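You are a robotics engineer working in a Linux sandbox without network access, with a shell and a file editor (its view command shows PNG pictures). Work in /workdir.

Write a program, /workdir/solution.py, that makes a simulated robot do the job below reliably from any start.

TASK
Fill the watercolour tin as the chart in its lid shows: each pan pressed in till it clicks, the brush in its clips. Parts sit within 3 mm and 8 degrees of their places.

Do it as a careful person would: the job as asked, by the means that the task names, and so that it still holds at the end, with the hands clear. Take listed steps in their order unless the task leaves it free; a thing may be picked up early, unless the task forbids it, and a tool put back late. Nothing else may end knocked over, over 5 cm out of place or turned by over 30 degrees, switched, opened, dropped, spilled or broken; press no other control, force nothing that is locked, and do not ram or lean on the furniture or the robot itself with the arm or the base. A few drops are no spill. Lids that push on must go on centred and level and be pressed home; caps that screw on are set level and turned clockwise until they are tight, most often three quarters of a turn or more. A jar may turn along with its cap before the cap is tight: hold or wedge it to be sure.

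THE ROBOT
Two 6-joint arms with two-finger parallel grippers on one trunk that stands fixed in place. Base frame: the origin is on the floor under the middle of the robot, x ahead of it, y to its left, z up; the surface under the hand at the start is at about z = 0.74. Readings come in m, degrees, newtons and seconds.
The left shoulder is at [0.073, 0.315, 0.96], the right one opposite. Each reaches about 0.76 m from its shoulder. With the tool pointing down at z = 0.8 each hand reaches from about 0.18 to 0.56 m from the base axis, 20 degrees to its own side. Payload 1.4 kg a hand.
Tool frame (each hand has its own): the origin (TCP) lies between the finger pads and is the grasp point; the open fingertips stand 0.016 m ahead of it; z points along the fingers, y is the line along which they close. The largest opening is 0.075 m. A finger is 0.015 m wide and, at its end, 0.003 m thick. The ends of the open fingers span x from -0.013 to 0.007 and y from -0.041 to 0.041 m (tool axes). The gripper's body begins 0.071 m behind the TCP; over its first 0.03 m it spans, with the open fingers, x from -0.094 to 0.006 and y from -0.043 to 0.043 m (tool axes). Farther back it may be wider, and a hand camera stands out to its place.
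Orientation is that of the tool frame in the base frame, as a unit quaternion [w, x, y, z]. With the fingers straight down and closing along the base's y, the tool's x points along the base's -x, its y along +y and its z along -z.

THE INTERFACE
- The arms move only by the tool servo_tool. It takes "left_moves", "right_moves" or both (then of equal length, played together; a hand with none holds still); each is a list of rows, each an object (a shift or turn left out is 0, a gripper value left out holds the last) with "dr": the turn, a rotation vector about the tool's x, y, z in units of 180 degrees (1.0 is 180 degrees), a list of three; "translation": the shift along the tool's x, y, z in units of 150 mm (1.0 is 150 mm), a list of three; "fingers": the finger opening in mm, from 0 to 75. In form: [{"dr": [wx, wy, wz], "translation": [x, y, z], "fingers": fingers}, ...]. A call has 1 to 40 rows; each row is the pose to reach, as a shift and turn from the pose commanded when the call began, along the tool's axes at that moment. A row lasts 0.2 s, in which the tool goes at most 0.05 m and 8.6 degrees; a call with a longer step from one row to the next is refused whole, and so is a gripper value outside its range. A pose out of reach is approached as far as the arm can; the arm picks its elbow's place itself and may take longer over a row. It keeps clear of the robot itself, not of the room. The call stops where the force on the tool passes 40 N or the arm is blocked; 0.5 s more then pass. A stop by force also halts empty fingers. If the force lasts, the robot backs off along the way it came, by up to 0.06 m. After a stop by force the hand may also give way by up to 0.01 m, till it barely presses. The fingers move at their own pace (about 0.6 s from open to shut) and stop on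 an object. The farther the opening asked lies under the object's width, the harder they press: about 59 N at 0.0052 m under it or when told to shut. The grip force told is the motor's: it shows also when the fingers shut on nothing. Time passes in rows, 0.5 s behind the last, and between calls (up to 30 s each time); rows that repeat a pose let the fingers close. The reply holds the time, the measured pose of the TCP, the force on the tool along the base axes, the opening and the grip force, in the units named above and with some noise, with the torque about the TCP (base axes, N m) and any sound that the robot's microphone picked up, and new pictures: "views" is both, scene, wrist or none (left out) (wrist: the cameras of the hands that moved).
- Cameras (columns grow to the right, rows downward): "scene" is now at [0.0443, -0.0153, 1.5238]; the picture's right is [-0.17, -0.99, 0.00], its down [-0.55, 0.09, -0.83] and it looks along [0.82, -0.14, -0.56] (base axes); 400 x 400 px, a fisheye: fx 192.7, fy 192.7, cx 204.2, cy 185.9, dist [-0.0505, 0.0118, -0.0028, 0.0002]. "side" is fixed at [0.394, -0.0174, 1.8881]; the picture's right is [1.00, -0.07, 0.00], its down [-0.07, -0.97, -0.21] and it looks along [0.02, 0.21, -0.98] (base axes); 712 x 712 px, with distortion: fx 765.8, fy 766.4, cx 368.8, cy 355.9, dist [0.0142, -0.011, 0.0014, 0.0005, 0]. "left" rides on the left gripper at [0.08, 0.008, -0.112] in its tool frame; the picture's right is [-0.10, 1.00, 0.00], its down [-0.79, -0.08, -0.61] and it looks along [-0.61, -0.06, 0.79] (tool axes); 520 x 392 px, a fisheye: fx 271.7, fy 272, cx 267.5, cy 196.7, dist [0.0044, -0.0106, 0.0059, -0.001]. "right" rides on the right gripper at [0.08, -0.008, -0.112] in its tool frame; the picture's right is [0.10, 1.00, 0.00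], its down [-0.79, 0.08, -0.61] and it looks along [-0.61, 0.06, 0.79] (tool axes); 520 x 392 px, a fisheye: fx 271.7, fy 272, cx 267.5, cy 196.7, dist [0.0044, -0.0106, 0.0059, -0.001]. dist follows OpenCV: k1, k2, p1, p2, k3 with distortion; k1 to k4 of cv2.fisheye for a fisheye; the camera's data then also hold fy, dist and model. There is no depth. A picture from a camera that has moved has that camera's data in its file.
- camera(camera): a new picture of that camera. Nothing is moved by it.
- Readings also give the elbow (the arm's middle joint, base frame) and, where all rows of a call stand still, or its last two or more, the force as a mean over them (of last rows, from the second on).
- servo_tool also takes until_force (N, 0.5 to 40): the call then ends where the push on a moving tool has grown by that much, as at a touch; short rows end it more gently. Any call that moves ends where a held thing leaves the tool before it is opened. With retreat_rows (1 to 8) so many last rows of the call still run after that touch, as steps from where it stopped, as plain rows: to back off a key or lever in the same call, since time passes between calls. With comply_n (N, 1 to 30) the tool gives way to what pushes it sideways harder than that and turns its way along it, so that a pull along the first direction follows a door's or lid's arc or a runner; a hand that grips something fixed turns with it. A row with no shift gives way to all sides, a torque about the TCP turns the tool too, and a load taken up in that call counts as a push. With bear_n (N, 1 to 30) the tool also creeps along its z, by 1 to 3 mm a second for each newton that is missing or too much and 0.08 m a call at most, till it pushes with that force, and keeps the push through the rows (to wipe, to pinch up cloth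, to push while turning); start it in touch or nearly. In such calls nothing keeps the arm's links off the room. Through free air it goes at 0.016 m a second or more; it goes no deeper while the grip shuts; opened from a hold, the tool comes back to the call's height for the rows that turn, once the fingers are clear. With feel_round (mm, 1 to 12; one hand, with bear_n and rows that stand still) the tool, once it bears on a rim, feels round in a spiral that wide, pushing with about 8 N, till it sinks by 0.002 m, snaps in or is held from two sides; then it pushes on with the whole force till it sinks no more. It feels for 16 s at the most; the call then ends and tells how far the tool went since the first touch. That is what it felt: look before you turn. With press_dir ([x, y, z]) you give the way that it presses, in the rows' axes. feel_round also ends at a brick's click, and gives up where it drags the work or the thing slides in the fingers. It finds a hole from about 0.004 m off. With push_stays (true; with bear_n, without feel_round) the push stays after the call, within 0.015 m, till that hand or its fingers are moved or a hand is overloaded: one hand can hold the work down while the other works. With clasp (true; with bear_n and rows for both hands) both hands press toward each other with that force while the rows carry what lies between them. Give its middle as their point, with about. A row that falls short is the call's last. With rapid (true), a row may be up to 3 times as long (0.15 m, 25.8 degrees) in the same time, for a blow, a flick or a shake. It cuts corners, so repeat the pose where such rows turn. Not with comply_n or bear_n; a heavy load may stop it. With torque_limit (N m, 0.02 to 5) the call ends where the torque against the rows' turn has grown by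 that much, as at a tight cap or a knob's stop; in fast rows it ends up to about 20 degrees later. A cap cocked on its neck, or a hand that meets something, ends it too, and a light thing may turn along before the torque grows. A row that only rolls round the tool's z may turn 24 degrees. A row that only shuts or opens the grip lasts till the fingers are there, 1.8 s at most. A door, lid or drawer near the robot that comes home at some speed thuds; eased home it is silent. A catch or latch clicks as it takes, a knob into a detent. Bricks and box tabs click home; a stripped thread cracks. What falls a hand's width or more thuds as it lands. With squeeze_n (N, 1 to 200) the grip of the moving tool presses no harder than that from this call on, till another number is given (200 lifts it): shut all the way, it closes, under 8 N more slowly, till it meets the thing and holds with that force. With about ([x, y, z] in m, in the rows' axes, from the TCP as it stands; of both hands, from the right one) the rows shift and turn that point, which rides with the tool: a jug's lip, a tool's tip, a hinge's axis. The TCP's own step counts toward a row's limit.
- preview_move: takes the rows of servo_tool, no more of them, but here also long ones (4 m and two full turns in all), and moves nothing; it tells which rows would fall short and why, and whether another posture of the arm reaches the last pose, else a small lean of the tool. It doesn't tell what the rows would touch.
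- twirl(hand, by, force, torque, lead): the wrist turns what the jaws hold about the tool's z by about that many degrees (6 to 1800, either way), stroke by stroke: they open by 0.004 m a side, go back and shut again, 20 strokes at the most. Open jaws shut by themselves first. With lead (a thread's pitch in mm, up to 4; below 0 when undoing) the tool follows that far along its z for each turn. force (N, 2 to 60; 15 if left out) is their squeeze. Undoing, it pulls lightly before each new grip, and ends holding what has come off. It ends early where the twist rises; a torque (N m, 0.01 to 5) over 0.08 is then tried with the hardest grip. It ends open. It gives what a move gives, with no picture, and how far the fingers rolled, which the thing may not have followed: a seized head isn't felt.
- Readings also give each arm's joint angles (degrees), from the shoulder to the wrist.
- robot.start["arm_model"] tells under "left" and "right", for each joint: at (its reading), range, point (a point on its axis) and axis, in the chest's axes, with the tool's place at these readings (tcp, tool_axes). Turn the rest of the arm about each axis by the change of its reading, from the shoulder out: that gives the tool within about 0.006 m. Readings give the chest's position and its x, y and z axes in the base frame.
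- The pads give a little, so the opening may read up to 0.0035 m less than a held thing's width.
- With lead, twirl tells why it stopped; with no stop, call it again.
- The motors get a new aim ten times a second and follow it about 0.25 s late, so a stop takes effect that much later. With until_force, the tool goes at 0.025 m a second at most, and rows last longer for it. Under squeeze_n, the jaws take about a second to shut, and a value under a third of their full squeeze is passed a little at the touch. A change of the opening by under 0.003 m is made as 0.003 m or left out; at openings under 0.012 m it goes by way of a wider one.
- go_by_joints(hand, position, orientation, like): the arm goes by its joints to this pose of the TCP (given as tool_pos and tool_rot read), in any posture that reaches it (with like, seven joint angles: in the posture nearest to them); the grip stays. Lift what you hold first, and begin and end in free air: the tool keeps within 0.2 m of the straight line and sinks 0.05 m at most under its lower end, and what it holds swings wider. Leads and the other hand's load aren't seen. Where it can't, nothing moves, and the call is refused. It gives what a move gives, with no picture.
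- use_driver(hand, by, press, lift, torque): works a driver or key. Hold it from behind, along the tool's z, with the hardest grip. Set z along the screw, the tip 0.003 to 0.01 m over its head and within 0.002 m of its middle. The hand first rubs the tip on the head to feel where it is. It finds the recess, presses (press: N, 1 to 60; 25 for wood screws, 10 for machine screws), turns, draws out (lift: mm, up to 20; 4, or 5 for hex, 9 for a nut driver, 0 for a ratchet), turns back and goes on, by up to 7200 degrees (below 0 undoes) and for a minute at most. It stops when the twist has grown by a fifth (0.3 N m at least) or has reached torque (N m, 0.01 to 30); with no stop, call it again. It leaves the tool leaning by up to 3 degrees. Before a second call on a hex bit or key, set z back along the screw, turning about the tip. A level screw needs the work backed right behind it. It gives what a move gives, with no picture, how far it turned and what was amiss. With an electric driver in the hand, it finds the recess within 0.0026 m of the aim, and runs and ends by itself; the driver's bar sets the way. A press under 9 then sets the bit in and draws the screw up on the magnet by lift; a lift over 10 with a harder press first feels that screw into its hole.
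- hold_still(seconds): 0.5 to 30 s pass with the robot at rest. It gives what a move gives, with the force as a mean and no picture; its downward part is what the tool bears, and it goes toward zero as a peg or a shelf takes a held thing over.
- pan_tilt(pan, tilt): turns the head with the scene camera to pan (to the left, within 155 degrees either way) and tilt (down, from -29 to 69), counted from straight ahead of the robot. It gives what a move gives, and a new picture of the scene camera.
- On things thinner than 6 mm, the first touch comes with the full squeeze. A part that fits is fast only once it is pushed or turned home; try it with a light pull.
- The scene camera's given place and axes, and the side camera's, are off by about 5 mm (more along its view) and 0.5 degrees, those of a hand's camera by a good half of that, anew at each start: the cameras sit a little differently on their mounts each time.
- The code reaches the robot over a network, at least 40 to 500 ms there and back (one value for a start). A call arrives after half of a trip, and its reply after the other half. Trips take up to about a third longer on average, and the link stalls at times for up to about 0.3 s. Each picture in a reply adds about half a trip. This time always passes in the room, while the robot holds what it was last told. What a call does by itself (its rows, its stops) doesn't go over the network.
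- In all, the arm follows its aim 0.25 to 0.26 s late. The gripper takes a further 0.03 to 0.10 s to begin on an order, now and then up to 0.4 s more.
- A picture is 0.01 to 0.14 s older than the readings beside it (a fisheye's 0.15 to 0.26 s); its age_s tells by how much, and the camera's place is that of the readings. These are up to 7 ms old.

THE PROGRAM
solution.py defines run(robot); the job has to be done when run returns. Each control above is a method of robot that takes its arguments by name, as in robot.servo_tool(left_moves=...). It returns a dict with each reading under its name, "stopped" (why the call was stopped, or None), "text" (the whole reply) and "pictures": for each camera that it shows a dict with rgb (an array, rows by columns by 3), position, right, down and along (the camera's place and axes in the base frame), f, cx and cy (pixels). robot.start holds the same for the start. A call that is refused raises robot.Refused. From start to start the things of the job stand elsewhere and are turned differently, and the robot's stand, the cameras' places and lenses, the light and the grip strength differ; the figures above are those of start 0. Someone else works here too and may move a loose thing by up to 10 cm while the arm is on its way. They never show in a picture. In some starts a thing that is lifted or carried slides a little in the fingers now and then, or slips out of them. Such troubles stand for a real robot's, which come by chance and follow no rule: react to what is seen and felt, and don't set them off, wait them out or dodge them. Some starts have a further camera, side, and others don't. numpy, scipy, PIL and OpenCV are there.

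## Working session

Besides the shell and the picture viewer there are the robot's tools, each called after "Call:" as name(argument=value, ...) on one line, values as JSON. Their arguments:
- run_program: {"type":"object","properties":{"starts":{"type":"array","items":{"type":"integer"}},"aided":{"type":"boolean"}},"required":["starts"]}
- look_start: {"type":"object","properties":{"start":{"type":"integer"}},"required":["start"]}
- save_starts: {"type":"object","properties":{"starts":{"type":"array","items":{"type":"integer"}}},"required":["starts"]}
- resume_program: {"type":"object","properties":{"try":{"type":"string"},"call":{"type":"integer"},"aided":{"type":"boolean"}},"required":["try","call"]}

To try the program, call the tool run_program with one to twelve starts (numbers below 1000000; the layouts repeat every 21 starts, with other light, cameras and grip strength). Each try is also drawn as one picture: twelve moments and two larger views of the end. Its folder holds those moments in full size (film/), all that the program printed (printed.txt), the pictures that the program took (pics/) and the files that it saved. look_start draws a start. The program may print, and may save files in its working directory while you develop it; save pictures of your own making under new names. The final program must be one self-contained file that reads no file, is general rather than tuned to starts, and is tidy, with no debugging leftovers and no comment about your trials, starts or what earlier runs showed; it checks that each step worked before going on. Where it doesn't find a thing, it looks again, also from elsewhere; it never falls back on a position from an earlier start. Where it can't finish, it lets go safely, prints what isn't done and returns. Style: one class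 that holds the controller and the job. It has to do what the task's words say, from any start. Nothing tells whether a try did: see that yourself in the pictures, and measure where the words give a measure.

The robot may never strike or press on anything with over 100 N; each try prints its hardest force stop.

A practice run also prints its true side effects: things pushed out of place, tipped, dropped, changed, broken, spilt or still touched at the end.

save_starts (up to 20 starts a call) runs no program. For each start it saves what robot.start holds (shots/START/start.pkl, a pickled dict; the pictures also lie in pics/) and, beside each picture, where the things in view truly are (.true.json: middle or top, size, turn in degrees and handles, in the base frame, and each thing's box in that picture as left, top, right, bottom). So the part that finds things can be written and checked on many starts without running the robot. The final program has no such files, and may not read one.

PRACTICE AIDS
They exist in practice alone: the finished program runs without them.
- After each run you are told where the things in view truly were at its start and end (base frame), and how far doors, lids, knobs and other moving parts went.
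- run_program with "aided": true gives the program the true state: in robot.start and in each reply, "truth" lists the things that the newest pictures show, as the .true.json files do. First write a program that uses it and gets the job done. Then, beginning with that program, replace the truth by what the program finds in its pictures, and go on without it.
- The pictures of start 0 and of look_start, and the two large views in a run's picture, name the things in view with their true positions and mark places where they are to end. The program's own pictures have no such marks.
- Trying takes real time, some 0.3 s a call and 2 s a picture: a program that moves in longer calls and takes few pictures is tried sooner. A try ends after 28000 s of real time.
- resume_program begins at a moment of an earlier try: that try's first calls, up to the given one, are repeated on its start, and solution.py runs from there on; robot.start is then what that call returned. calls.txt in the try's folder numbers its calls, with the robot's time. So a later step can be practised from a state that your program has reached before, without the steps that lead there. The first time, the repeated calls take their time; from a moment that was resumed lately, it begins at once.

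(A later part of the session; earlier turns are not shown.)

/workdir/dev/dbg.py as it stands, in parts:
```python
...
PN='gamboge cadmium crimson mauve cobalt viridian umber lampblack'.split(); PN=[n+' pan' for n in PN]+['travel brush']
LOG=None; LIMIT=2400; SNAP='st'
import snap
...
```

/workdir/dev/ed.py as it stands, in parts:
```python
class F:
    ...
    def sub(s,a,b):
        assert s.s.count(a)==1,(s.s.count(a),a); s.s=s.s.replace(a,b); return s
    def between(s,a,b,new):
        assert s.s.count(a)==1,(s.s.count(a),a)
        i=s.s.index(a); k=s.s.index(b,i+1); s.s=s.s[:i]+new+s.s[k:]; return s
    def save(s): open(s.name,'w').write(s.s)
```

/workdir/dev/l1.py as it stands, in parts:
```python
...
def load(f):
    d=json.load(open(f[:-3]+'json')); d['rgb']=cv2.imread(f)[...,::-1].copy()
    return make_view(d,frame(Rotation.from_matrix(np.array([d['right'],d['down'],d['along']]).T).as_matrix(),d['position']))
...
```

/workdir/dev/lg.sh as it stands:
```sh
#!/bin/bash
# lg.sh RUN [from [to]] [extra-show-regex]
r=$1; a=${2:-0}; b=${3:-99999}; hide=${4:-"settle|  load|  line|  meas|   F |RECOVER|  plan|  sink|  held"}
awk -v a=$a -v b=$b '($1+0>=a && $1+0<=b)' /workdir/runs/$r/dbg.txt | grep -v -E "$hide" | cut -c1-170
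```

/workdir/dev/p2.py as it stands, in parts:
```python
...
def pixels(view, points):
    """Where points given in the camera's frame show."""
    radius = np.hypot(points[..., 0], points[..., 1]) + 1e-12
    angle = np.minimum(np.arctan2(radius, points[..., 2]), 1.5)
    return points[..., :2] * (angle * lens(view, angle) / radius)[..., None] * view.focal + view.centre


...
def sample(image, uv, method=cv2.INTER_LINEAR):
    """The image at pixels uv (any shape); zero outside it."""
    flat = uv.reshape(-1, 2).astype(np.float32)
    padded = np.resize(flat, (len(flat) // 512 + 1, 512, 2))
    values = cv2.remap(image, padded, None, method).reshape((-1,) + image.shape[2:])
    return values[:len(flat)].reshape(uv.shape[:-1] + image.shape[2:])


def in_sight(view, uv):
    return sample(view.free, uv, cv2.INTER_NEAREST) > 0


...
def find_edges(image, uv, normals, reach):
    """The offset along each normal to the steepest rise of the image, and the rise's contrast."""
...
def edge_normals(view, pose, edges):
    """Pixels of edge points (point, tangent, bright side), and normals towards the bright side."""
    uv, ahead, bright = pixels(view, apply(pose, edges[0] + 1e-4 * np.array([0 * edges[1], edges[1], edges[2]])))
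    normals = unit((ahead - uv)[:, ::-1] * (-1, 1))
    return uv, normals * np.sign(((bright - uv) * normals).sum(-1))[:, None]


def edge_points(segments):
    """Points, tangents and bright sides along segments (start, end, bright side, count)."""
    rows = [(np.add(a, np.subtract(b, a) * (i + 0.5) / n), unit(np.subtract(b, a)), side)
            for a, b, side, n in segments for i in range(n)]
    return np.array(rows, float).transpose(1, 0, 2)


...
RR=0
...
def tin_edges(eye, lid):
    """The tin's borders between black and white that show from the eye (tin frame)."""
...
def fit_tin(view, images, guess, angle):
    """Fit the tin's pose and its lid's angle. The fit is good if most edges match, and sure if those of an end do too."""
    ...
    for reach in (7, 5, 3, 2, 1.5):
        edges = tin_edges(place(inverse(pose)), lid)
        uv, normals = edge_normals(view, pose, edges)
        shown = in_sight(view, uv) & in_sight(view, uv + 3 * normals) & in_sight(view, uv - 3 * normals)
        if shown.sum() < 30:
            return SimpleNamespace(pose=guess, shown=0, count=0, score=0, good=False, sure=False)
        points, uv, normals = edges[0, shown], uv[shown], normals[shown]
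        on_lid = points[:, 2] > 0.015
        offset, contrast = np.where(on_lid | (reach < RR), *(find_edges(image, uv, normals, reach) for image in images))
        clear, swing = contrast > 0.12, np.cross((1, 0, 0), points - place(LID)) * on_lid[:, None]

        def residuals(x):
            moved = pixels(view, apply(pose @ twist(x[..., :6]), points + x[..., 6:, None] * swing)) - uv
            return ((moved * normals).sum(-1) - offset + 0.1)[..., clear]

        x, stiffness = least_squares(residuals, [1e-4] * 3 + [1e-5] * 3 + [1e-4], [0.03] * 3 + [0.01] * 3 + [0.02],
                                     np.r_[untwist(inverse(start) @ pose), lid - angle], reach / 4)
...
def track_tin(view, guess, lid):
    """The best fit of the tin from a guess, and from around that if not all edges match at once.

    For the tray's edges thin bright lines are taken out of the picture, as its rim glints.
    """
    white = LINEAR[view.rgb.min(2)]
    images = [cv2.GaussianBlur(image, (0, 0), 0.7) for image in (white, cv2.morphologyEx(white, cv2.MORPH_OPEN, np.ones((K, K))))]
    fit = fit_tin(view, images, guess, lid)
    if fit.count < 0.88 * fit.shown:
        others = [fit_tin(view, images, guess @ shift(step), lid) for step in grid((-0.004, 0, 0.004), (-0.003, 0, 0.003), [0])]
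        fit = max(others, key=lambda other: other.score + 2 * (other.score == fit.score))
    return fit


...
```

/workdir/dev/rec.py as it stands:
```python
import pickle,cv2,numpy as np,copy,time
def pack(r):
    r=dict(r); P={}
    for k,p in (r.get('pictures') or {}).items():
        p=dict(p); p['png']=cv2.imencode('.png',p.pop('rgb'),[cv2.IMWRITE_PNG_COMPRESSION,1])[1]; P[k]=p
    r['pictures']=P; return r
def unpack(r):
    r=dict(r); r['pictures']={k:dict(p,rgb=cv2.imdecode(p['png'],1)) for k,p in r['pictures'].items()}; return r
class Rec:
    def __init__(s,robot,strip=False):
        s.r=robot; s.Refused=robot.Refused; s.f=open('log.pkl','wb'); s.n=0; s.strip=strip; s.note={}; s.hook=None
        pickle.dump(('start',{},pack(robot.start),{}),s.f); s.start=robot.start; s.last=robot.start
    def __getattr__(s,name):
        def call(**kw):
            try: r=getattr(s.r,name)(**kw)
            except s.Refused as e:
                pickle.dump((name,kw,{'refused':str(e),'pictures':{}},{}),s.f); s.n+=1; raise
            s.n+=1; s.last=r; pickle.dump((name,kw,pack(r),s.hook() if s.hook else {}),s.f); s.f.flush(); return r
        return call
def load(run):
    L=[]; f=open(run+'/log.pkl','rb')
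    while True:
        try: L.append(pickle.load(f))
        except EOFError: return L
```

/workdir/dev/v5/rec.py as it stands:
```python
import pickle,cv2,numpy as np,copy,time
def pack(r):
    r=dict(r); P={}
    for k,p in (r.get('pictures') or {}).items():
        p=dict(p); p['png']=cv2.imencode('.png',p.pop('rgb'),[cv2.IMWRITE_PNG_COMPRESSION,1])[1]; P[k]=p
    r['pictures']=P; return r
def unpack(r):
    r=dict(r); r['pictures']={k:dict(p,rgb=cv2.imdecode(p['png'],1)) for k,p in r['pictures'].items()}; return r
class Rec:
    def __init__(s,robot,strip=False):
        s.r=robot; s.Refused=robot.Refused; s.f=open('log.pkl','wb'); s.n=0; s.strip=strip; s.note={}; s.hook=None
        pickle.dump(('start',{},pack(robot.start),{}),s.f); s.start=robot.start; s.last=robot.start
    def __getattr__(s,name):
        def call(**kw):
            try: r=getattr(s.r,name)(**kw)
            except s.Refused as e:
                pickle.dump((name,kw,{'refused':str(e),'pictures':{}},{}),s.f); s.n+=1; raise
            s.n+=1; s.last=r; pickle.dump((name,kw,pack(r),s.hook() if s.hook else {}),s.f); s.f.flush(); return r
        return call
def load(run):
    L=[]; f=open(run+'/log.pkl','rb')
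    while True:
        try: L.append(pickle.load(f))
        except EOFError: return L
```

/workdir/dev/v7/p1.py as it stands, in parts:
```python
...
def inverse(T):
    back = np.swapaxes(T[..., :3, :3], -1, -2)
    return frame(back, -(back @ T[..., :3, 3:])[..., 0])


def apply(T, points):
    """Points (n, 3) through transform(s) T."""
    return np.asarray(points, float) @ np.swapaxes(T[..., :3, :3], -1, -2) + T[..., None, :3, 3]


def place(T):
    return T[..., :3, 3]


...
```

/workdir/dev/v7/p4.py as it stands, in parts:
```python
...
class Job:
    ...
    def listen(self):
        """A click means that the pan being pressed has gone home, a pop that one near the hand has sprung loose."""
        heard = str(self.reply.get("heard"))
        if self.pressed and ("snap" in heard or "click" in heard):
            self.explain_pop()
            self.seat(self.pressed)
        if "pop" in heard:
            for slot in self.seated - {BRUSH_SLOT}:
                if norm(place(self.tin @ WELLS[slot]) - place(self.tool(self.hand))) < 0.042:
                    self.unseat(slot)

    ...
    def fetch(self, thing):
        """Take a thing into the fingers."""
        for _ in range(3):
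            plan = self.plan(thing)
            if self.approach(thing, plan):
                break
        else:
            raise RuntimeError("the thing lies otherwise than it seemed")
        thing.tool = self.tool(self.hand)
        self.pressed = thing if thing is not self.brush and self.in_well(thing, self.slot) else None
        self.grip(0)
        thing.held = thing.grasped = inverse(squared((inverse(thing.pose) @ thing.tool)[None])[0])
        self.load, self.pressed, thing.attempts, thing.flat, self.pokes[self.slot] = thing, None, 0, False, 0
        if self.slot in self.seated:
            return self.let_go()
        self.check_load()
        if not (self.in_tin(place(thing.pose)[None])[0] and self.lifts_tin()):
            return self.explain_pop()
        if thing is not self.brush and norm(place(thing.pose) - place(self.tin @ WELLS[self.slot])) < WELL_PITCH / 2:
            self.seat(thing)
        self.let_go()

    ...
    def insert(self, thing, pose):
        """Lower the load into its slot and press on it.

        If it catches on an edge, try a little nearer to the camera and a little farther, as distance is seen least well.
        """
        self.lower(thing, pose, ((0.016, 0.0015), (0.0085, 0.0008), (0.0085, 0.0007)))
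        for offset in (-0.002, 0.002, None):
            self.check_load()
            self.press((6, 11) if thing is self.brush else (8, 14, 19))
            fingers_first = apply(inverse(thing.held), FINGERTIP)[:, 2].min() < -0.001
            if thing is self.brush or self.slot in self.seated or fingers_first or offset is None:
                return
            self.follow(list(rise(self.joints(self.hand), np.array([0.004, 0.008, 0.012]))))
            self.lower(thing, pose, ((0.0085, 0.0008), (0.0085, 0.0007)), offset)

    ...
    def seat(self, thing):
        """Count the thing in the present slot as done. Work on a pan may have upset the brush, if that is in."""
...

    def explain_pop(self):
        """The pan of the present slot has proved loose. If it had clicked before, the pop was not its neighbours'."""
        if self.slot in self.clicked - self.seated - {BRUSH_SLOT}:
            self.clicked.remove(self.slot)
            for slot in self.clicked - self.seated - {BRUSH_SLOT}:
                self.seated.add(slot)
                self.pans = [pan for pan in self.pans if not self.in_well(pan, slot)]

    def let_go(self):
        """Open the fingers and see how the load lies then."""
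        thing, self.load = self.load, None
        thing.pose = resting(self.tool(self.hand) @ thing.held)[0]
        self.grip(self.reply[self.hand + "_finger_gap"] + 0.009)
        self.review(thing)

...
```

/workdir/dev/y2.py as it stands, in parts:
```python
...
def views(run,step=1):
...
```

```bash
cd /workdir/dev; cat > y4.py <<'E'
import pickle,numpy as np
np.set_printoptions(suppress=True,linewidth=200,precision=1)
R=pickle.load(open('y2a.pkl','rb'))+pickle.load(open('y2b.pkl','rb'))
for r in R:
    a=r[3]
    if r[0]=='043_start245' and np.abs(a[1:3,:2]).max()>3.3: print(r[1],r[2],*[x[[0,1,3,4,6]] for x in a[:3]])
E
python y4.py
```

```text
54 False [-4.3 -4.9 60.  72.   1. ] [-4.5 -4.9 60.  72.   1. ] [-7.6 -4.8 50.  72.   1. ]
429 True [ 6.1  0.3 67.  82.   1. ] [ 6.   0.3 67.  81.   1. ] [ 6.8  0.4 59.  82.   1. ]
432 True [ 6.3 -0.4 57.  72.   1. ] [ 6.2 -0.3 60.  72.   1. ] [ 6.9 -0.3 52.  72.   1. ]
439 True [ 4.9  0.1 66.  83.   1. ] [ 4.9  0.  66.  84.   1. ] [ 0.9 -0.2 65.  82.   0. ]
441 True [ 6.1 -0.2 60.  74.   1. ] [ 6.2 -0.3 60.  74.   1. ] [ 2.  -0.3 63.  74.   1. ]
450 True [ 4.9 -0.  61.  85.   1. ] [ 5. -0. 64. 85.  1.] [ 0.7 -0.2 65.  83.   0. ]
456 True [ 6.4 -0.  56.  72.   1. ] [ 6.4 -0.1 56.  72.   1. ] [ 7.1  0.2 51.  73.   1. ]
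529 True [  3.4   0.2 130.  150.    1. ] [  3.5   0.2 130.  150.    1. ] [  3.5   0.2 131.  149.    1. ]
531 True [ 6.2 -0.2 74.  92.   1. ] [ 6.1 -0.3 74.  92.   1. ] [ 1.8 -0.5 76.  89.   0. ]
536 True [ 6.4 -0.  51.  66.   1. ] [ 6.4 -0.  52.  66.   1. ] [ 2.  -0.4 50.  65.   0. ]
547 True [ 6.6  0.3 59.  76.   1. ] [ 6.6  0.4 57.  76.   1. ] [ 2.3 -0.1 61.  75.   0. ]
556 True [ 6.6  0.2 60.  78.   1. ] [ 6.6  0.2 61.  78.   1. ] [ 2.7  0.1 65.  78.   1. ]
560 True [ 7.  -0.1 53.  65.   1. ] [ 6.9 -0.1 53.  65.   1. ] [ 2.8  0.2 47.  64.   0. ]
753 True [  3.4   0.6 126.  148.    1. ] [  3.4   0.7 126.  148.    1. ] [  3.5   0.6 127.  147.    1. ]
755 True [ 6.3  0.2 74.  93.   1. ] [ 6.3  0.2 75.  93.   1. ] [ 1.9 -0.1 81.  89.   1. ]
759 True [ 7.   0.3 53.  68.   1. ] [ 6.9  0.3 53.  68.   1. ] [ 2.7 -0.1 54.  66.   0. ]
767 True [ 5.1  0.9 57.  77.   1. ] [ 5.   0.9 57.  77.   1. ] [ 0.8  0.3 59.  77.   0. ]
773 True [ 5.6  0.8 49.  69.   1. ] [ 5.8  0.6 50.  69.   1. ] [ 1.7  0.4 55.  67.   1. ]
781 True [ 4.9  0.6 60.  79.   1. ] [ 4.9  0.6 59.  79.   1. ] [ 0.9  0.2 63.  79.   0. ]
784 True [ 5.8  0.2 51.  67.   1. ] [ 5.8  0.2 51.  67.   1. ] [ 1.4  0.2 52.  66.   0. ]
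1010 True [ 5.9 -0.  59.  78.   1. ] [ 6. -0. 59. 78.  1.] [ 1.4 -0.7 61.  77.   1. ]
1012 True [ 5.7 -0.5 53.  68.   1. ] [ 5.7 -0.5 54.  68.   1. ] [ 1.4 -0.6 53.  67.   0. ]
1020 True [ 6.1 -0.1 62.  80.   1. ] [ 6.1 -0.1 63.  80.   1. ] [ 1.7 -0.4 65.  79.   0. ]
```

```bash
cd /workdir/dev; cat > y5.py <<'E'
import y2,p2,sys,cv2,numpy as np
from p4 import *
np.set_printoptions(suppress=True,linewidth=220,precision=2)
ims=[]
for n,v,tin,lid,est,held in y2.views('043_start245'):
    if n not in (274,536,432,456): continue
    p2.K=5;p2.RR=0
    fit=p2.track_tin(v,tin,lid); print(n,place(inverse(tin)@fit.pose)*1e3,fit.count,fit.shown,fit.sure)
    pose=inverse(v.pose)@fit.pose; e=tin_edges(place(inverse(pose)),fit.lid); uv,nn=edge_normals(v,pose,e)
    end=(e[0,:,0]>0.1)&in_sight(v,uv)
    white=LINEAR[v.rgb.min(2)]
    for im in (white,cv2.morphologyEx(white,cv2.MORPH_OPEN,np.ones((5,5)))):
        im=cv2.GaussianBlur(im,(0,0),.7)
        print(sample(im,uv[end][:,None]+nn[end][:,None]*np.arange(-12,9)[:,None]).mean(0))
        o,c=find_edges(im,uv[end],nn[end],1.5); print('   off',o,'\n   c',c)
    k=3; im=cv2.resize(v.rgb,None,fx=k,fy=k,interpolation=cv2.INTER_CUBIC)
    for u,ok in zip(uv,in_sight(v,uv)): cv2.circle(im,tuple(np.round((u+.5)*k-.5).astype(int)),2,(0,255,255) if ok else (255,0,0),-1)
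    ims.append(im[200:700,300:1250])
cv2.imwrite('m1.png',np.vstack([np.hstack(ims[:2]),np.hstack(ims[2:])])[...,::-1])
E
python y5.py
```

```text
274 [ 0.93 -0.2  -0.26] 76 90 True
[0.06 0.04 0.04 0.04 0.04 0.06 0.1  0.14 0.15 0.11 0.07 0.06 0.07 0.08 0.09 0.1  0.1  0.11 0.11 0.12 0.13]
   off [-0.03  0.1  -0.09 -0.12  0.08  0.01 -0.34 -0.11  0.4   0.48  0.49  0.72  1.    0.25  0.32  0.12  0.39  0.21] 
   c [0.27 0.3  0.36 0.29 0.32 0.32 0.26 0.2  0.16 0.12 0.1  0.07 0.11 0.08 0.14 0.16 0.16 0.15]
[0.06 0.04 0.04 0.04 0.04 0.05 0.05 0.05 0.05 0.05 0.05 0.05 0.07 0.08 0.09 0.1  0.1  0.1  0.11 0.12 0.13]
   off [ 0.03  0.13 -0.11 -0.19  0.06 -0.03 -0.4  -0.09  0.42  0.49  0.49  0.71  1.    0.49  0.35  0.06  0.33  0.53] 
   c [0.26 0.29 0.36 0.29 0.32 0.31 0.24 0.2  0.16 0.12 0.1  0.07 0.1  0.08 0.14 0.13 0.15 0.11]
432 [ 2.06 -0.43 -0.62] 54 69 False
[0.02 0.03 0.03 0.03 0.03 0.04 0.06 0.1  0.13 0.12 0.09 0.08 0.08 0.1  0.11 0.11 0.12 0.13 0.14 0.16 0.19]
   off [ 0.03  0.04  0.11 -0.02  0.22  0.27  0.47  0.48  0.82  2.    0.28  0.2   1.18  2.    0.64  1.03  0.64  0.81] 
   c [ 0.25  0.27  0.38  0.32  0.35  0.26  0.23  0.12  0.13  0.01  0.    0.07  0.06 -0.02  0.06  0.04  0.1   0.06]
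[0.02 0.03 0.03 0.03 0.03 0.04 0.05 0.06 0.06 0.06 0.06 0.07 0.08 0.1  0.1  0.11 0.12 0.12 0.14 0.16 0.19]
   off [-0.03 -0.07  0.1  -0.11  0.24  0.19  0.41  0.24  1.    2.    2.    0.02  1.2  -2.    0.33  0.89  0.67  0.51] 
   c [ 0.25  0.27  0.38  0.32  0.34  0.26  0.23  0.11  0.1   0.02  0.01  0.07  0.05 -0.    0.06  0.03  0.09  0.08]
456 [ 2.46 -0.18 -0.59] 54 71 False
[0.03 0.03 0.03 0.04 0.04 0.04 0.07 0.12 0.16 0.15 0.11 0.09 0.1  0.11 0.12 0.13 0.14 0.15 0.17 0.19 0.25]
   off [0.05 0.04 0.12 0.08 0.24 0.17 0.25 0.49 0.04 0.29 0.61 2.   2.   2.   2.   0.66 0.94 0.57] 
   c [ 0.29  0.27  0.37  0.29  0.31  0.27  0.27  0.1   0.08  0.1   0.11  0.05  0.04 -0.05 -0.09 -0.    0.07  0.06]
[0.03 0.03 0.03 0.04 0.04 0.04 0.06 0.07 0.08 0.08 0.08 0.08 0.1  0.11 0.12 0.13 0.14 0.15 0.16 0.19 0.24]
   off [-0.01 -0.08  0.09  0.04  0.22 -0.02  0.25  0.3   0.01  0.07  0.56  2.    2.   -2.   -1.86  2.    1.    0.82] 
   c [ 0.29  0.27  0.36  0.27  0.3   0.26  0.27  0.1   0.11  0.11  0.1   0.06  0.03 -0.01 -0.01 -0.01  0.06  0.04]
536 [ 1.97 -0.39 -0.43] 50 65 False
[0.03 0.03 0.03 0.03 0.04 0.04 0.07 0.11 0.14 0.11 0.08 0.06 0.07 0.08 0.09 0.09 0.09 0.1  0.11 0.12 0.13]
   off [ 0.1   0.14  0.02  0.18 -0.06  0.33  0.13  0.16  0.16  0.37  0.14  0.24  0.13  0.24  0.18  0.31  0.2  -0.07] 
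   c [0.26 0.32 0.28 0.33 0.25 0.28 0.16 0.08 0.1  0.05 0.08 0.06 0.07 0.09 0.16 0.05 0.12 0.05]
[0.03 0.03 0.03 0.03 0.03 0.04 0.05 0.05 0.05 0.05 0.05 0.06 0.07 0.08 0.08 0.09 0.09 0.1  0.11 0.12 0.13]
   off [-0.    0.11 -0.07  0.17 -0.19  0.2   0.05  0.05  0.12 -0.31  0.11  0.02 -0.29  0.13  0.28 -0.09  0.22 -0.06] 
   c [0.25 0.31 0.27 0.32 0.25 0.28 0.16 0.08 0.08 0.06 0.07 0.07 0.09 0.1  0.14 0.06 0.1  0.03]
```

View /workdir/dev/m1.png

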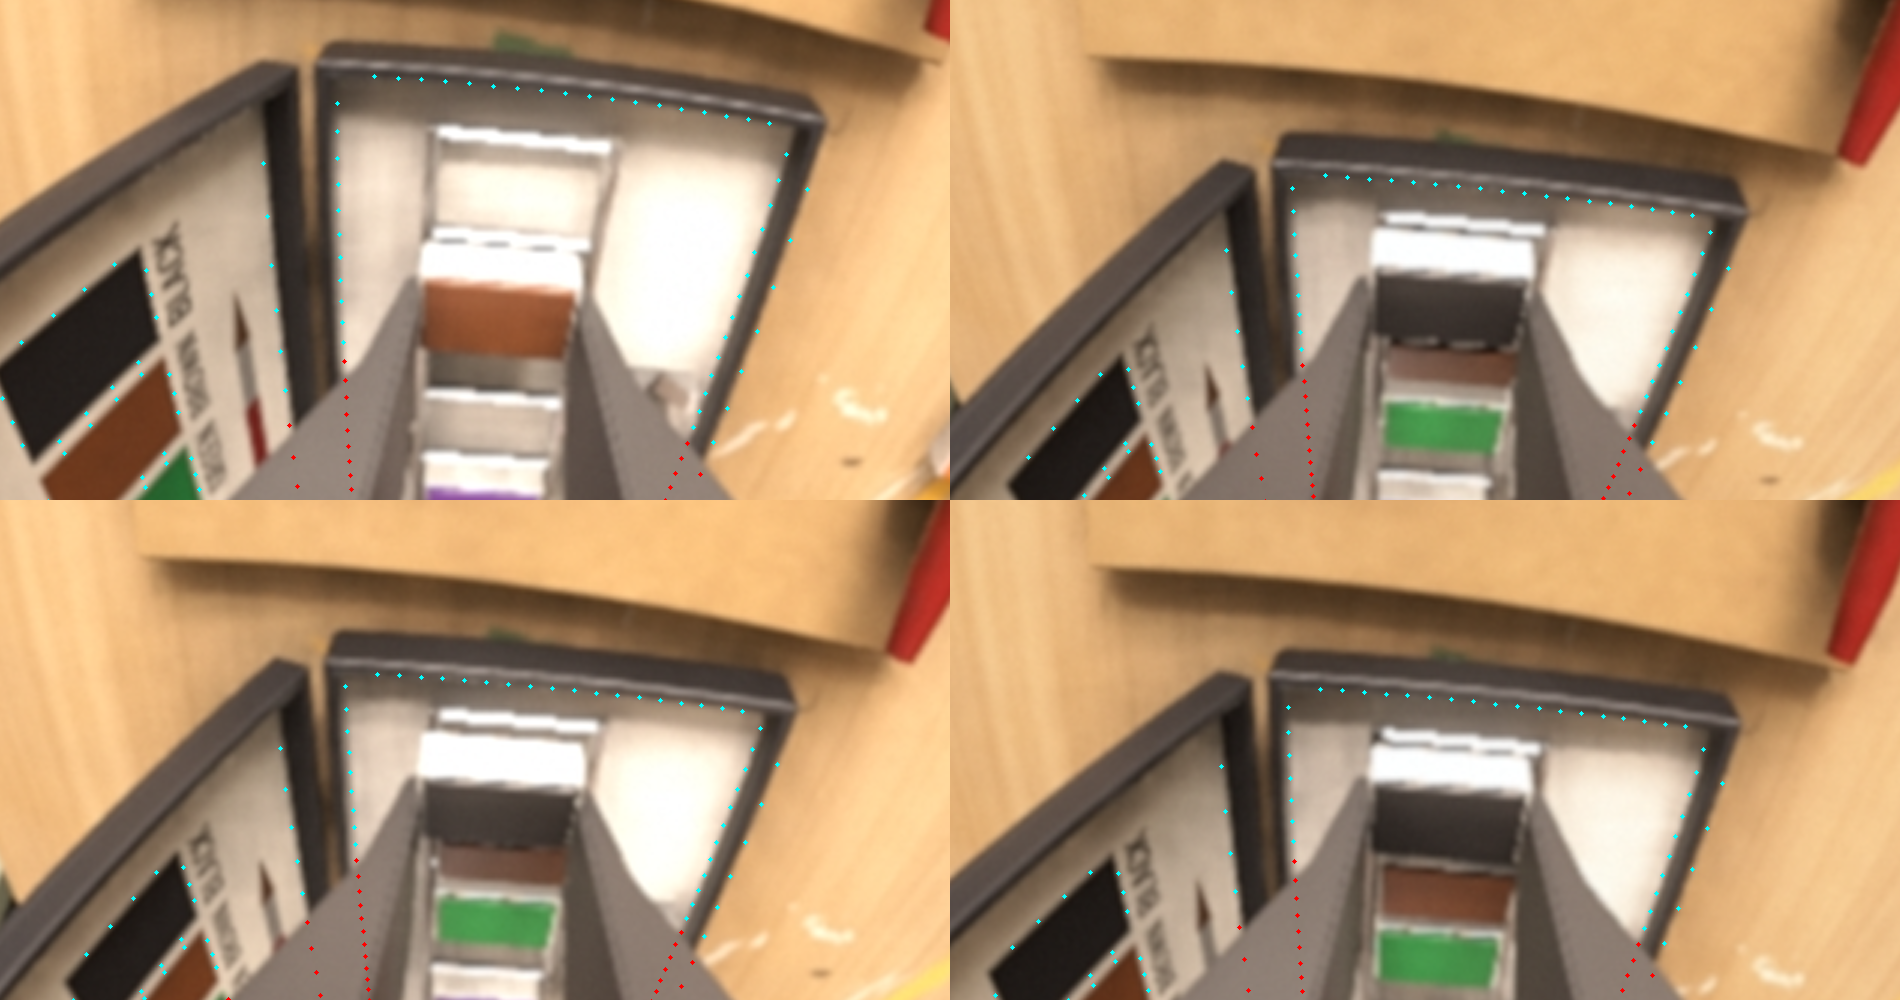

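```bash
cd /workdir/dev; cat > y6.py <<'E'
import y2,p2,sys,cv2,numpy as np,pickle
from p4 import *
np.set_printoptions(suppress=True,linewidth=220,precision=2)
p2.K=5;p2.RR=0
for run in sys.argv[1:]:
    rows={'end':[],'front':[]}
    for n,v,tin,lid,est,held in y2.views(run,2):
        if run.endswith('245') and 180<n: est=tin
        white=LINEAR[v.rgb.min(2)]; op=cv2.GaussianBlur(cv2.morphologyEx(white,cv2.MORPH_OPEN,np.ones((5,5))),(0,0),.7)
        fit=p2.fit_tin(v,[cv2.GaussianBlur(white,(0,0),.7),op],est,lid)
        if not fit.good or fit.count<70: continue
        pose=inverse(v.pose)@fit.pose; eye=place(inverse(pose))
        segs=[('end',((s*.103,-.037,0),(s*.103,.037,0),(s,0,0),12),s*eye[0]-.103) for s in(-1,1) if s*eye[0]>.11]
        if eye[1]<-.05: segs.append(('front',((-.094,-.0463,0),(.094,-.0463,0),(0,-1,0),16),-eye[1]-.046))
        for name,seg,d in segs:
            e=edge_points([seg]); uv,nn=edge_normals(v,pose,e); ok=in_sight(v,uv)&in_sight(v,uv+3*nn)
            if ok.sum()<6: continue
            o,c=find_edges(op,uv[ok],nn[ok],3)
            scale=np.median(((pixels(v,apply(pose,e[0]+1e-3*e[2]))-uv)*nn).sum(1)[ok])
            rows[name].append((np.median(o),np.median(o)/scale,np.median(c),d/eye[2]))
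    for k,r in rows.items():
        if r: r=np.array(r); print(run,k,len(r),'px',np.percentile(r[:,0],[10,50,90]),'mm',np.percentile(r[:,1],[10,50,90]),'c',np.percentile(r[:,2],[10,50,90]),'slope',np.percentile(r[:,3],[10,50,90]))
E
export OPENBLAS_NUM_THREADS=1; python y6.py 043_start245 043_start15 043_start101 043_start104 043_start1003 > y6a.txt & python y6.py 043_start106 043_start109 043_start227 043_start238 043_start258 ; wait; cat y6a.txt
```

```text
043_start106 end 8 px [-1.06 -0.61 -0.42] mm [-0.82 -0.59 -0.24] c [0.24 0.35 0.43] slope [0.09 0.12 0.3 ]
043_start106 front 3 px [-1.09 -0.9   2.34] mm [-1.37 -1.08  2.66] c [0.08 0.38 0.4 ] slope [0.47 0.48 0.54]
043_start109 end 8 px [-1.59 -1.34  0.44] mm [-1.1  -0.77  0.21] c [0.11 0.27 0.36] slope [0.09 0.25 0.39]
043_start227 end 3 px [-1.81 -1.6  -0.73] mm [-1.2  -1.13 -0.66] c [0.41 0.47 0.5 ] slope [0.29 0.52 0.56]
043_start238 end 22 px [-2.   -1.25 -0.69] mm [-2.73 -1.09 -0.6 ] c [0.39 0.48 0.59] slope [0.17 0.45 1.01]
043_start238 front 2 px [-0.87 -0.77 -0.67] mm [-1.75 -1.35 -0.94] c [0.27 0.37 0.46] slope [0.33 0.63 0.93]
043_start258 end 23 px [-1.53 -0.63 -0.37] mm [-1.   -0.65 -0.37] c [0.14 0.26 0.34] slope [0.12 0.24 0.45]
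043_start258 front 8 px [-1.66 -1.16 -0.3 ] mm [-5.63 -1.17 -0.35] c [0.34 0.38 0.46] slope [0.26 0.36 2.32]
043_start245 end 50 px [-2.54 -1.32  0.95] mm [-2.47 -0.86  0.59] c [-0.    0.09  0.18] slope [0.1  0.29 0.44]
043_start245 front 25 px [-1.85 -1.   -0.87] mm [-1.7  -1.18 -1.05] c [0.35 0.45 0.48] slope [0.26 0.42 0.63]
043_start15 end 13 px [-1.97 -1.44 -0.46] mm [-1.8  -1.   -0.55] c [0.39 0.46 0.54] slope [0.21 0.46 1.04]
043_start15 front 9 px [-1.98 -1.2   0.41] mm [-2.97 -1.66  0.5 ] c [0.37 0.47 0.55] slope [0.29 0.57 1.71]
043_start101 end 8 px [-2.07 -0.93 -0.38] mm [-1.43 -0.61 -0.29] c [0.24 0.35 0.4 ] slope [0.04 0.22 0.73]
043_start104 end 10 px [-1.63 -0.98  0.79] mm [-1.72 -0.98  1.1 ] c [0.21 0.47 0.61] slope [0.5  0.59 0.91]
043_start104 front 13 px [-1.8  -1.26  3.  ] mm [-2.4  -1.54  3.57] c [0.11 0.32 0.47] slope [0.07 0.55 1.  ]
043_start1003 end 11 px [-1.55 -1.25 -0.51] mm [-1.87 -0.74 -0.63] c [0.35 0.47 0.53] slope [0.13 0.3  1.04]
043_start1003 front 7 px [-1.59 -1.07 -0.89] mm [-2.11 -1.42 -1.1 ] c [0.36 0.42 0.54] slope [0.34 0.65 0.91]
```

```bash
cd /workdir/dev; python - <<'E'
from ed import F
f=F('p2.py')
f.sub('np.where(on_lid | (reach < RR), *(find','np.where(on_lid, *(find')
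f.sub('K=5\nRR=0\n','')
f.sub('np.ones((K, K))','np.ones((5, 5))')
f.save()
E
cd ..; dev/lg.sh 043_start15 440 470 "settle|  line" ; cat dev/tr2.py; grep -h -E "heard" runs/04[23]*/dbg.txt | awk '{$1="";print}' | sort | uniq -c; grep -E -B1 -A3 "heard pop" runs/04[23]*/dbg.txt | cut -c1-150 | head -60
```

```text
443    F [-13.1, 7.3, 6.6] deliver 0.7889 true [-9.8  2.6 12. ] yaw 1 tilt 2
443   sink n5 [10.5 -3.8  9.2] true [-9.8  2.6 12. ] yaw 1 tilt 2
444    F [-10.1, 6.4, 14.6] press 0.785 true [-9.8  2.6 12. ] yaw 1 tilt 2
445    F [1.8, -2.9, 19.5] press 0.7734 true [-9.8  1.6 12. ] yaw 1 tilt 1
446    F [-3.8, 2.6, 21.4] press 0.7817 true [-9.8  1.6 12. ] yaw 1 tilt 1
447    F [-3.1, 2.5, 1.2] press 0.7967 true [-9.8  1.6 12. ] yaw 1 tilt 2
449   load [ 6.4 -0.  18.8] turn [-0.  -0.1  0. ] true [ 7.8 -0.6 18.1] tilt 1/2
452   load [ 6.4 -0.  18.8] turn [ 0.  -0.1 -0. ] true [ 8.6 -0.3 17.3] tilt 1/1
461   sink n1 [ 3.3 -1.7  0.8] true [0.2 1.5 3. ] yaw 0 tilt 1
462    F [0.9, -0.7, 8.0] press 0.7751 true [ 0.1 -0.5  1. ] yaw 0 tilt 2
463    F [0.8, 0.8, 14.0] press 0.7721 true [ 0.1 -0.5  1. ] yaw 0 tilt 2
464    heard snap
464    F [0.4, 0.5, 18.7] press 0.7691 true [ 0.1 -0.5  0. ] yaw 0 tilt 1
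465   UNSEAT gamboge pan
465   UNSEAT cadmium pan
465   UNSEAT crimson pan
465    heard pop
465    F [4.3, -2.2, 4.3] press 0.7779 true [ 0.1 -0.5  0. ] yaw 0 tilt 1
466    heard snap
466   DONE cadmium pan true [ 0.1 -0.5  0. ] yaw 0 tilt 0
466 HANDLE travel brush t=1352 err [-1.6  0.   0.1] tilt 0/4
import sys,rec,numpy as np
from p4 import *
PN=[n+' pan' for n in 'gamboge cadmium crimson mauve cobalt viridian umber lampblack'.split()]
L=rec.load('/workdir/runs/'+sys.argv[1]); T={}; last=None
for n,e in enumerate(L):
    if 'refused' in e[2]: continue
    T.update({t['name']:t for t in e[2].get('truth',[])}); w=T.get('watercolour tin')
    if not w or not int(sys.argv[2])<=n<=int(sys.argv[3]): continue
    TT=shift([*w['centre'][:2],TABLE])@spin(2,w['yaw']*DEG); s=[]
    for k in map(int,sys.argv[4:]):
        t=T[PN[k]]; o=apply(inverse(TT@GOALS[k]),[t['centre']])[0]*1e3; s.append('%d:%.0f,%.0f,%.0f t%d'%(k,*o,t['tilt']))
    s=' | '.join(s)
    if s!=last or e[2].get('heard'): print(n,s,e[2].get('heard') or '')
    last=s
      2  heard pop
     79  heard snap
      1  heard thud
runs/043_start15/dbg.txt-465   UNSEAT crimson pan
runs/043_start15/dbg.txt:465    heard pop
runs/043_start15/dbg.txt-465    F [4.3, -2.2, 4.3] press 0.7779 true [ 0.1 -0.5  0. ] yaw 0 tilt 1
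runs/043_start15/dbg.txt-466    heard snap
runs/043_start15/dbg.txt-466   DONE cadmium pan true [ 0.1 -0.5  0. ] yaw 0 tilt 0
--
runs/043_start238/dbg.txt-162   UNSEAT viridian pan
runs/043_start238/dbg.txt:162    heard pop
runs/043_start238/dbg.txt-162    F [-1.7, 0.8, 4.6] press 0.7639 true [ 0.1 -0.7  0. ] yaw 0 tilt 1
runs/043_start238/dbg.txt-163    heard snap
runs/043_start238/dbg.txt-163   DONE viridian pan true [ 0.1 -0.7  0. ] yaw 0 tilt 0
```

```bash
cd /workdir/dev; python - <<'E'
import rec,numpy as np
L=rec.load('/workdir/runs/043_start15')
for n in range(460,470):
    name,kw,r,h=L[n]
    print(n,name,len(kw.get('right_moves',kw.get('left_moves',[]))),h['hand'],r['time'],r.get('heard'),r[h['hand']+'_tool_pos'],r[h['hand']+'_contact_force'],r[h['hand']+'_finger_gap'],[ (t['name'][:4],t['centre'],t['tilt']) for t in r.get('truth',[]) if t['name'][:4] in('gamb','cadm','crim','wate')])
print(L[465][2]['text']); print(L[466][2]['text'][:900])
E
```

```text
Traceback (most recent call last):
  File "<stdin>", line 5, in <module>
KeyError: 'tilt'
```

```bash
cd /workdir/dev; python - <<'E'
import rec,numpy as np
L=rec.load('/workdir/runs/043_start15')
for n in [436,438,440,441,442,443,444,445,446,447,449,452,456,460,461,462,463,464,465,466,467,468]:
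    name,kw,r,h=L[n]
    print(n,len(kw.get('right_moves',kw.get('left_moves',[]))),h['hand'],r['time'],r.get('heard'),r[h['hand']+'_tool_pos'],r[h['hand']+'_contact_force'],r[h['hand']+'_finger_gap'],[ (t['name'][:4],t['centre'],t.get('tilt')) for t in r.get('truth',[]) if t['name'][:4] in('gamb','cadm','wate')])
print(L[465][2]['text'][:600])
E
cd ..; dev/lg.sh 043_start15 420 443 "xxx" | cut -c1-140; grep -l "heard pop" runs/*/dbg.txt; cat runs/043_start15/printed.txt | head -20
```

```text
436 14 left 1263.3 None [0.5781, 0.0127, 0.7954] [-1.4, 0.5, -0.4] 0.0286 [('wate', [0.508, 0.038, 0.746], 0), ('gamb', [0.585, 0.031, 0.751], 0), ('cadm', [0.568, 0.029, 0.763], 0), ('wate', [0.509, -0.033, 0.795], None)]
438 14 left 1271.0 None [0.5802, 0.0121, 0.7956] [5.4, -3.1, -0.3] 0.0286 [('wate', [0.508, 0.038, 0.746], 0), ('gamb', [0.585, 0.031, 0.751], 0), ('cadm', [0.57, 0.029, 0.767], 1), ('wate', [0.509, -0.033, 0.795], None)]
440 13 left 1278.3 None [0.5831, 0.0101, 0.7894] [-3.5, 2.2, 8.3] 0.0286 [('wate', [0.508, 0.038, 0.746], 0), ('gamb', [0.585, 0.031, 0.751], 0), ('cadm', [0.572, 0.028, 0.763], 2), ('wate', [0.509, -0.033, 0.795], None)]
441 13 left 1281.9 None [0.583, 0.0103, 0.7891] [-8.4, 5.5, 6.5] 0.0286 [('wate', [0.508, 0.038, 0.746], 0), ('gamb', [0.585, 0.031, 0.751], 0), ('cadm', [0.572, 0.028, 0.763], 2), ('wate', [0.509, -0.033, 0.795], None)]
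442 13 left 1285.5 None [0.5839, 0.0102, 0.7894] [2.9, -2.6, 10.6] 0.0286 [('wate', [0.508, 0.038, 0.746], 0), ('gamb', [0.585, 0.031, 0.751], 0), ('cadm', [0.572, 0.028, 0.763], 2), ('wate', [0.509, -0.033, 0.795], None)]
443 13 left 1289.0 None [0.5835, 0.0105, 0.7889] [-13.1, 7.3, 6.6] 0.0286 [('wate', [0.508, 0.038, 0.746], 0), ('gamb', [0.585, 0.031, 0.751], 0), ('cadm', [0.573, 0.028, 0.763], 2), ('wate', [0.509, -0.033, 0.795], None)]
444 5 left 1290.9 None [0.5821, 0.0101, 0.785] [-10.1, 6.4, 14.6] 0.0286 [('wate', [0.508, 0.038, 0.746], 0), ('gamb', [0.585, 0.031, 0.751], 0), ('cadm', [0.573, 0.028, 0.763], 2), ('wate', [0.509, -0.033, 0.795], None)]
445 5 left 1292.9 None [0.5748, 0.0132, 0.7734] [1.8, -2.9, 19.5] 0.0286 [('wate', [0.508, 0.038, 0.746], 0), ('gamb', [0.585, 0.031, 0.751], 0), ('cadm', [0.573, 0.029, 0.763], 1), ('wate', [0.509, -0.033, 0.795], None)]
446 5 left 1294.8 None [0.5786, 0.0106, 0.7817] [-3.8, 2.6, 21.4] 0.0286 [('wate', [0.508, 0.038, 0.746], 0), ('gamb', [0.585, 0.031, 0.751], 0), ('cadm', [0.573, 0.029, 0.763], 1), ('wate', [0.509, -0.033, 0.795], None)]
447 6 left 1297.0 None [0.5865, 0.0067, 0.7967] [-3.1, 2.5, 1.2] 0.0286 [('wate', [0.508, 0.038, 0.746], 0), ('gamb', [0.585, 0.031, 0.751], 0), ('cadm', [0.573, 0.029, 0.763], 2), ('wate', [0.509, -0.033, 0.795], None)]
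449 1 left 1299.8 None [0.5716, 0.015, 0.789] [6.1, -3.6, -1.7] 0.0286 [('wate', [0.508, 0.038, 0.746], 0), ('gamb', [0.585, 0.031, 0.751], 0), ('cadm', [0.563, 0.034, 0.76], 2), ('wate', [0.509, -0.033, 0.795], None)]
452 1 left 1310.2 None [0.5621, 0.014, 0.7891] [2.7, -1.2, -0.9] 0.0286 [('wate', [0.508, 0.038, 0.746], 0), ('gamb', [0.585, 0.031, 0.751], 0), ('cadm', [0.56, 0.029, 0.761], 1), ('wate', [0.509, -0.033, 0.795], None)]
456 14 left 1325.2 None [0.5647, 0.0133, 0.7922] [-3.1, 2.2, -0.5] 0.0286 [('wate', [0.508, 0.038, 0.746], 0), ('gamb', [0.585, 0.031, 0.751], 0), ('cadm', [0.563, 0.029, 0.764], 1), ('wate', [0.509, -0.033, 0.795], None)]
460 14 left 1339.9 None [0.5641, 0.0128, 0.7854] [2.6, -1.1, 0.6] 0.0286 [('wate', [0.508, 0.038, 0.746], 0), ('gamb', [0.585, 0.031, 0.751], 0), ('cadm', [0.563, 0.028, 0.762], 1), ('wate', [0.509, -0.033, 0.795], None)]
461 9 left 1342.7 None [0.5659, 0.0124, 0.7805] [1.2, -0.4, 1.4] 0.0286 [('wate', [0.508, 0.038, 0.746], 0), ('gamb', [0.585, 0.031, 0.751], 0), ('cadm', [0.563, 0.029, 0.754], 1), ('wate', [0.509, -0.033, 0.795], None)]
462 5 left 1344.6 None [0.5646, 0.0127, 0.7751] [0.9, -0.7, 8.0] 0.0286 [('wate', [0.508, 0.037, 0.746], 0), ('gamb', [0.585, 0.03, 0.751], 0), ('cadm', [0.563, 0.03, 0.752], 2), ('wate', [0.509, -0.033, 0.795], None)]
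463 5 left 1346.6 None [0.5629, 0.0133, 0.7721] [0.8, 0.8, 14.0] 0.0286 [('wate', [0.508, 0.037, 0.746], 0), ('gamb', [0.585, 0.03, 0.751], 0), ('cadm', [0.563, 0.03, 0.752], 2), ('wate', [0.509, -0.033, 0.795], None)]
464 5 left 1348.5 snap [0.5622, 0.0128, 0.7691] [0.4, 0.5, 18.7] 0.0288 [('wate', [0.508, 0.037, 0.746], 0), ('gamb', [0.585, 0.03, 0.751], 0), ('cadm', [0.563, 0.03, 0.751], 1), ('wate', [0.509, -0.033, 0.795], None)]
465 6 left 1350.6 pop [0.5668, 0.0123, 0.7779] [4.3, -2.2, 4.3] 0.0286 [('wate', [0.508, 0.037, 0.746], 0), ('gamb', [0.585, 0.031, 0.751], 0), ('cadm', [0.563, 0.03, 0.751], 1), ('wate', [0.509, -0.033, 0.795], None)]
466 1 left 1351.9 snap [0.5655, 0.013, 0.7771] [-5.9, 4.9, -0.1] 0.0376 [('wate', [0.508, 0.037, 0.746], 0), ('gamb', [0.585, 0.031, 0.752], 0), ('cadm', [0.563, 0.03, 0.751], 0), ('wate', [0.509, -0.033, 0.795], None)]
467 6 left 1354.1 None [0.5455, 0.0257, 0.9107] [5.8, -3.8, 0.6] 0.0376 [('wate', [0.508, 0.037, 0.746], 0), ('gamb', [0.585, 0.031, 0.752], 0), ('cadm', [0.563, 0.03, 0.751], 0), ('wate', [0.509, -0.033, 0.795], None)]
468 22 left 1359.5 None [0.2449, 0.4675, 0.9721] [3.6, 1.6, 0.4] 0.0376 [('wate', [0.508, 0.037, 0.746], 0), ('gamb', [0.585, 0.031, 0.752], 0), ('cadm', [0.563, 0.03, 0.751], 0)]
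time: 1350.6
left_tool_pos: [0.5668, 0.0123, 0.7779]
left_tool_rot: [0.224, -0.004, 0.975, -0.003]
left_contact_force: [4.3, -2.2, 4.3]
left_moment: [-0.16, 0.08, -0.05]
left_finger_gap: 0.0286
left_finger_force: 56.2
left_joint angles: [31.2, 73.8, 0.0, 34.2, 49.3, 102.9, 29.0]
left_elbow: [0.2938, 0.1579, 1.0339]
right_tool_pos: [0.2367, -0.4655, 0.9719]
right_tool_rot: [-0.006, 0.368, 0.93, -0.009]
right_contact_force: [0.7, -0.1, 0.2]
right_moment: [-0.03, -0.02, 0.0]
right_finger_gap: 0.0749
right_finger_force: 0.0
right_joint angles: [-42.5, 3.3, 0.0, 103.1, 73.9, 91.2, 0.7]
right_elbow:
420   sink n1 [ 3.5 -3.3  1.5] true [-1.8  2.5  4. ] yaw 0 tilt 1
421    F [-1.9, 1.9, 11.6] press 0.7781 true [-1.8  2.5  4. ] yaw 0 tilt 1
422    F [3.7, -2.2, 17.6] press 0.7749 true [-1.8  2.5  4. ] yaw 0 tilt 1
423    F [3.4, -1.0, 20.9] press 0.7716 true [-1.8  2.5  4. ] yaw 0 tilt 1
424    F [-7.7, 5.1, 0.6] press 0.7825 true [-1.8  2.5  5. ] yaw 0 tilt 1
426   load [ 6.4  0.  18.8] turn [ 0.  -0.1 -0. ] true [10.1  0.  18.1] tilt 1/1
427     settle [ 0.    0.41  0.   -0.81  0.42 -0.3 ] [-0.14  0.67 -0.6   0.61  0.11  0.3 ]
428     settle [ 0.57 -0.41  0.   -0.27 -1.4  -0.33] [ 0.17 -0.85  0.8  -0.78  0.1  -0.02]
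429     settle [ 0.    0.45  0.    0.33 -0.62  0.01] [-0.01  0.5  -1.12  0.6  -0.12  0.11]
429   line 8 n3 [-0.1 -0.5] z 9.4 [-0.9 -0.3  0.1]
430   load [ 6.5 -0.  18.4] turn [-0.  -0.4  0. ] true [ 8.5 -1.1 16. ] tilt 2/1
431     settle [0.   0.68 0.   0.64 0.45 0.13] [-0.06  1.55 -1.53  0.71 -0.02 -0.13]
432     settle [ 0.   -0.8   0.    0.04  0.21  0.14] [ 0.02  0.62 -0.35 -0.04 -0.44 -0.15]
433     settle [ 0.   -0.45  0.    0.2   0.39  0.14] [ 0.1   0.09 -0.11  0.4   0.03 -0.14]
434     settle [ 0.   -0.04  0.   -0.35 -0.32  0.13] [-0.   -0.08 -0.81  0.26 -0.1  -0.13]
435     settle [0.   0.48 0.   0.08 0.1  0.13] [-0.01  1.28 -1.2   0.11 -0.2  -0.13]
436     settle [ 0.   -0.69  0.    0.34  0.22  0.13] [ 0.05 -0.72  0.22 -0.87  0.12 -0.13]
437     settle [ 0.    0.61  0.    0.79 -0.26  0.13] [-0.12  1.34 -1.11  0.11 -0.06 -0.13]
438     settle [ 0.   -0.78  0.    0.26  0.42  0.14] [ 0.15  0.03 -1.29 -0.07 -0.02 -0.14]
438   line 8 n8 [2.  0.6] z 15.1 [-1.1 -2.1  0. ]
443    F [-13.1, 7.3, 6.6] deliver 0.7889 true [-9.8  2.6 12. ] yaw 1 tilt 2
443   sink n5 [10.5 -3.8  9.2] true [-9.8  2.6 12. ] yaw 1 tilt 2
runs/026_start27/dbg.txt
runs/032_start14/dbg.txt
runs/032_start17/dbg.txt
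runs/034_start58/dbg.txt
runs/034_start76/dbg.txt
runs/043_start15/dbg.txt
runs/043_start238/dbg.txt
seated [0, 1, 2, 3, 4, 5, 6, 7, 8] tries [4 4 1 1 1 1 1 1 2]
```

```bash
cd /workdir/dev; python - <<'E'
from ed import F
f=F('p4.py')
f.sub('''            self.explain_pop()
            self.seat(self.pressed)
        if "pop" in heard:
''','''            self.seat(self.pressed)
        if "pop" in heard:
            self.pressed = None
''')
f.between('    def explain_pop(self):','    def let_go(self):','')
f.sub('''            return self.explain_pop()
''','''            return self.clicked.discard(self.slot)
''')
f.sub('''        for offset in (-0.002, 0.002, None):
''','''        step = 0.004 if self.tries[self.slot] > 3 else 0.002
        for offset in (-step, step, None):
''')
f.sub('if thing is self.brush or self.slot in self.seated or fingers_first','if thing is self.brush or self.slot in self.clicked or fingers_first')
f.save()
E
grep -n "clicked" p4.py; grep -n -A8 "def unseat" p4.py; cat x4.py; cat wrapper.py; cat end.py
```

```text
81:        self.seated, self.clicked = set(), set()
737:            if self.pokes[self.slot] < 1 + (self.slot in self.clicked):
739:            if self.slot in self.clicked:
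787:            return self.clicked.discard(self.slot)
838:            if thing is self.brush or self.slot in self.clicked or fingers_first or offset is None:
889:        self.clicked.add(self.slot)
893:        """Count a pan that had clicked home as loose again."""
908:        """Measure a thing anew after touching it, unless it has clicked home."""
892:    def unseat(self, slot):
893-        """Count a pan that had clicked home as loose again."""
894-        self.seated.remove(slot)
895-        self.pokes[slot] = 0
896-        pan = new_pan(self.tin @ WELLS[slot])
897-        pan.colour = pan.past = 8.0 * (np.arange(WHITE) != self.colours()[slot])
898-        self.pans.append(pan)
899-
900-    def let_go(self):
from dbg import *
import dbg
class Res(Dbg):
    tests=[3,7,0]
    def prepare(s):
        super().prepare(); w=s.truth('watercolour tin')
        for slot in range(9):
            t=s.truth(PN[slot]); T=shift([*w['centre'][:2],TABLE])@spin(2,w['yaw']*DEG)@GOALS[slot]
            if t and norm(place(T)-t['centre'])<.0025: s.seated.add(slot); s.clicked.add(slot)
        s.tries[list(s.seated)]=1; s.pans=[p for p in s.pans if not s.in_tin(place(p.pose)[None])[0]]
        if 8 in s.seated: s.brush=None
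        s.say('seated',s.seated)
    def lifts_tin(s):
        import p4; tt=p4.track_tin; a=s.truth('watercolour tin')
        def spy(v,g,l):
            f=tt(v,g,l); s.say('   pull',f.good,f.count,f.shown,'%.0f'%f.score,untwist(inverse(s.tin)@f.pose)*(57,57,57,1e3,1e3,1e3),'guess',untwist(inverse(s.tin)@g)*(57,57,57,1e3,1e3,1e3)); return f
        p4.track_tin=spy
        try: r=super().lifts_tin()
        finally: p4.track_tin=tt
        s.say('  LIFTS',r,s.rel(),a,s.truth('watercolour tin')); return r
    def advance(s):
        if not s.load and len(s.seated-{8})==8 and s.tests:
            k=s.tests.pop(0); s.unseat(k); s.clicked.discard(k); s.pokes[k]=5
        return super().advance()
import sys,os; sys.path.insert(0,'/workdir/dev'); os.environ['OPENBLAS_NUM_THREADS']='1'
import dbg
def run(robot): dbg.run(robot)
# end.py RUNPREFIX : judge aided runs from their logs
import sys,glob,rec,numpy as np,re
from p4 import *
PN='gamboge cadmium crimson mauve cobalt viridian umber lampblack'.split(); PN=[n+' pan' for n in PN]+['travel brush']
for run in sorted(glob.glob('/workdir/runs/'+sys.argv[1]+'*'),key=lambda r:int(r.split('start')[1])):
    L=rec.load(run); T={}
    for e in L: T.update({t['name']:t for t in e[2].get('truth',[])}) if 'refused' not in e[2] else 0
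    w=T['watercolour tin']; TT=shift([*w['centre'][:2],TABLE])@spin(2,w['yaw']*DEG)
    off=np.array([apply(inverse(TT@GOALS[k]),[T[n]['centre']])[0] for k,n in enumerate(PN)])*1e3
    txt=open(run+'/dbg.txt').read()
    print(run.split('/')[-1],'max xy %.1f z %s brush %s'%(norm(off[:8,:2]).max(),np.round(off[:8,2]).astype(int).max(),np.round(off[8],1)),txt.strip().split('\n')[-1],'|',[m[:40] for m in re.findall('failed: (.*)',txt) if 'not where' not in m])
```

```bash
cd /workdir; sed -i 's/^LOG=None; LIMIT=2400/LOG=None; LIMIT=3000/' dev/dbg.py; cp dev/wrapper.py solution.py; cd dev; python -c "import dbg"
```

```text
(no output)
```

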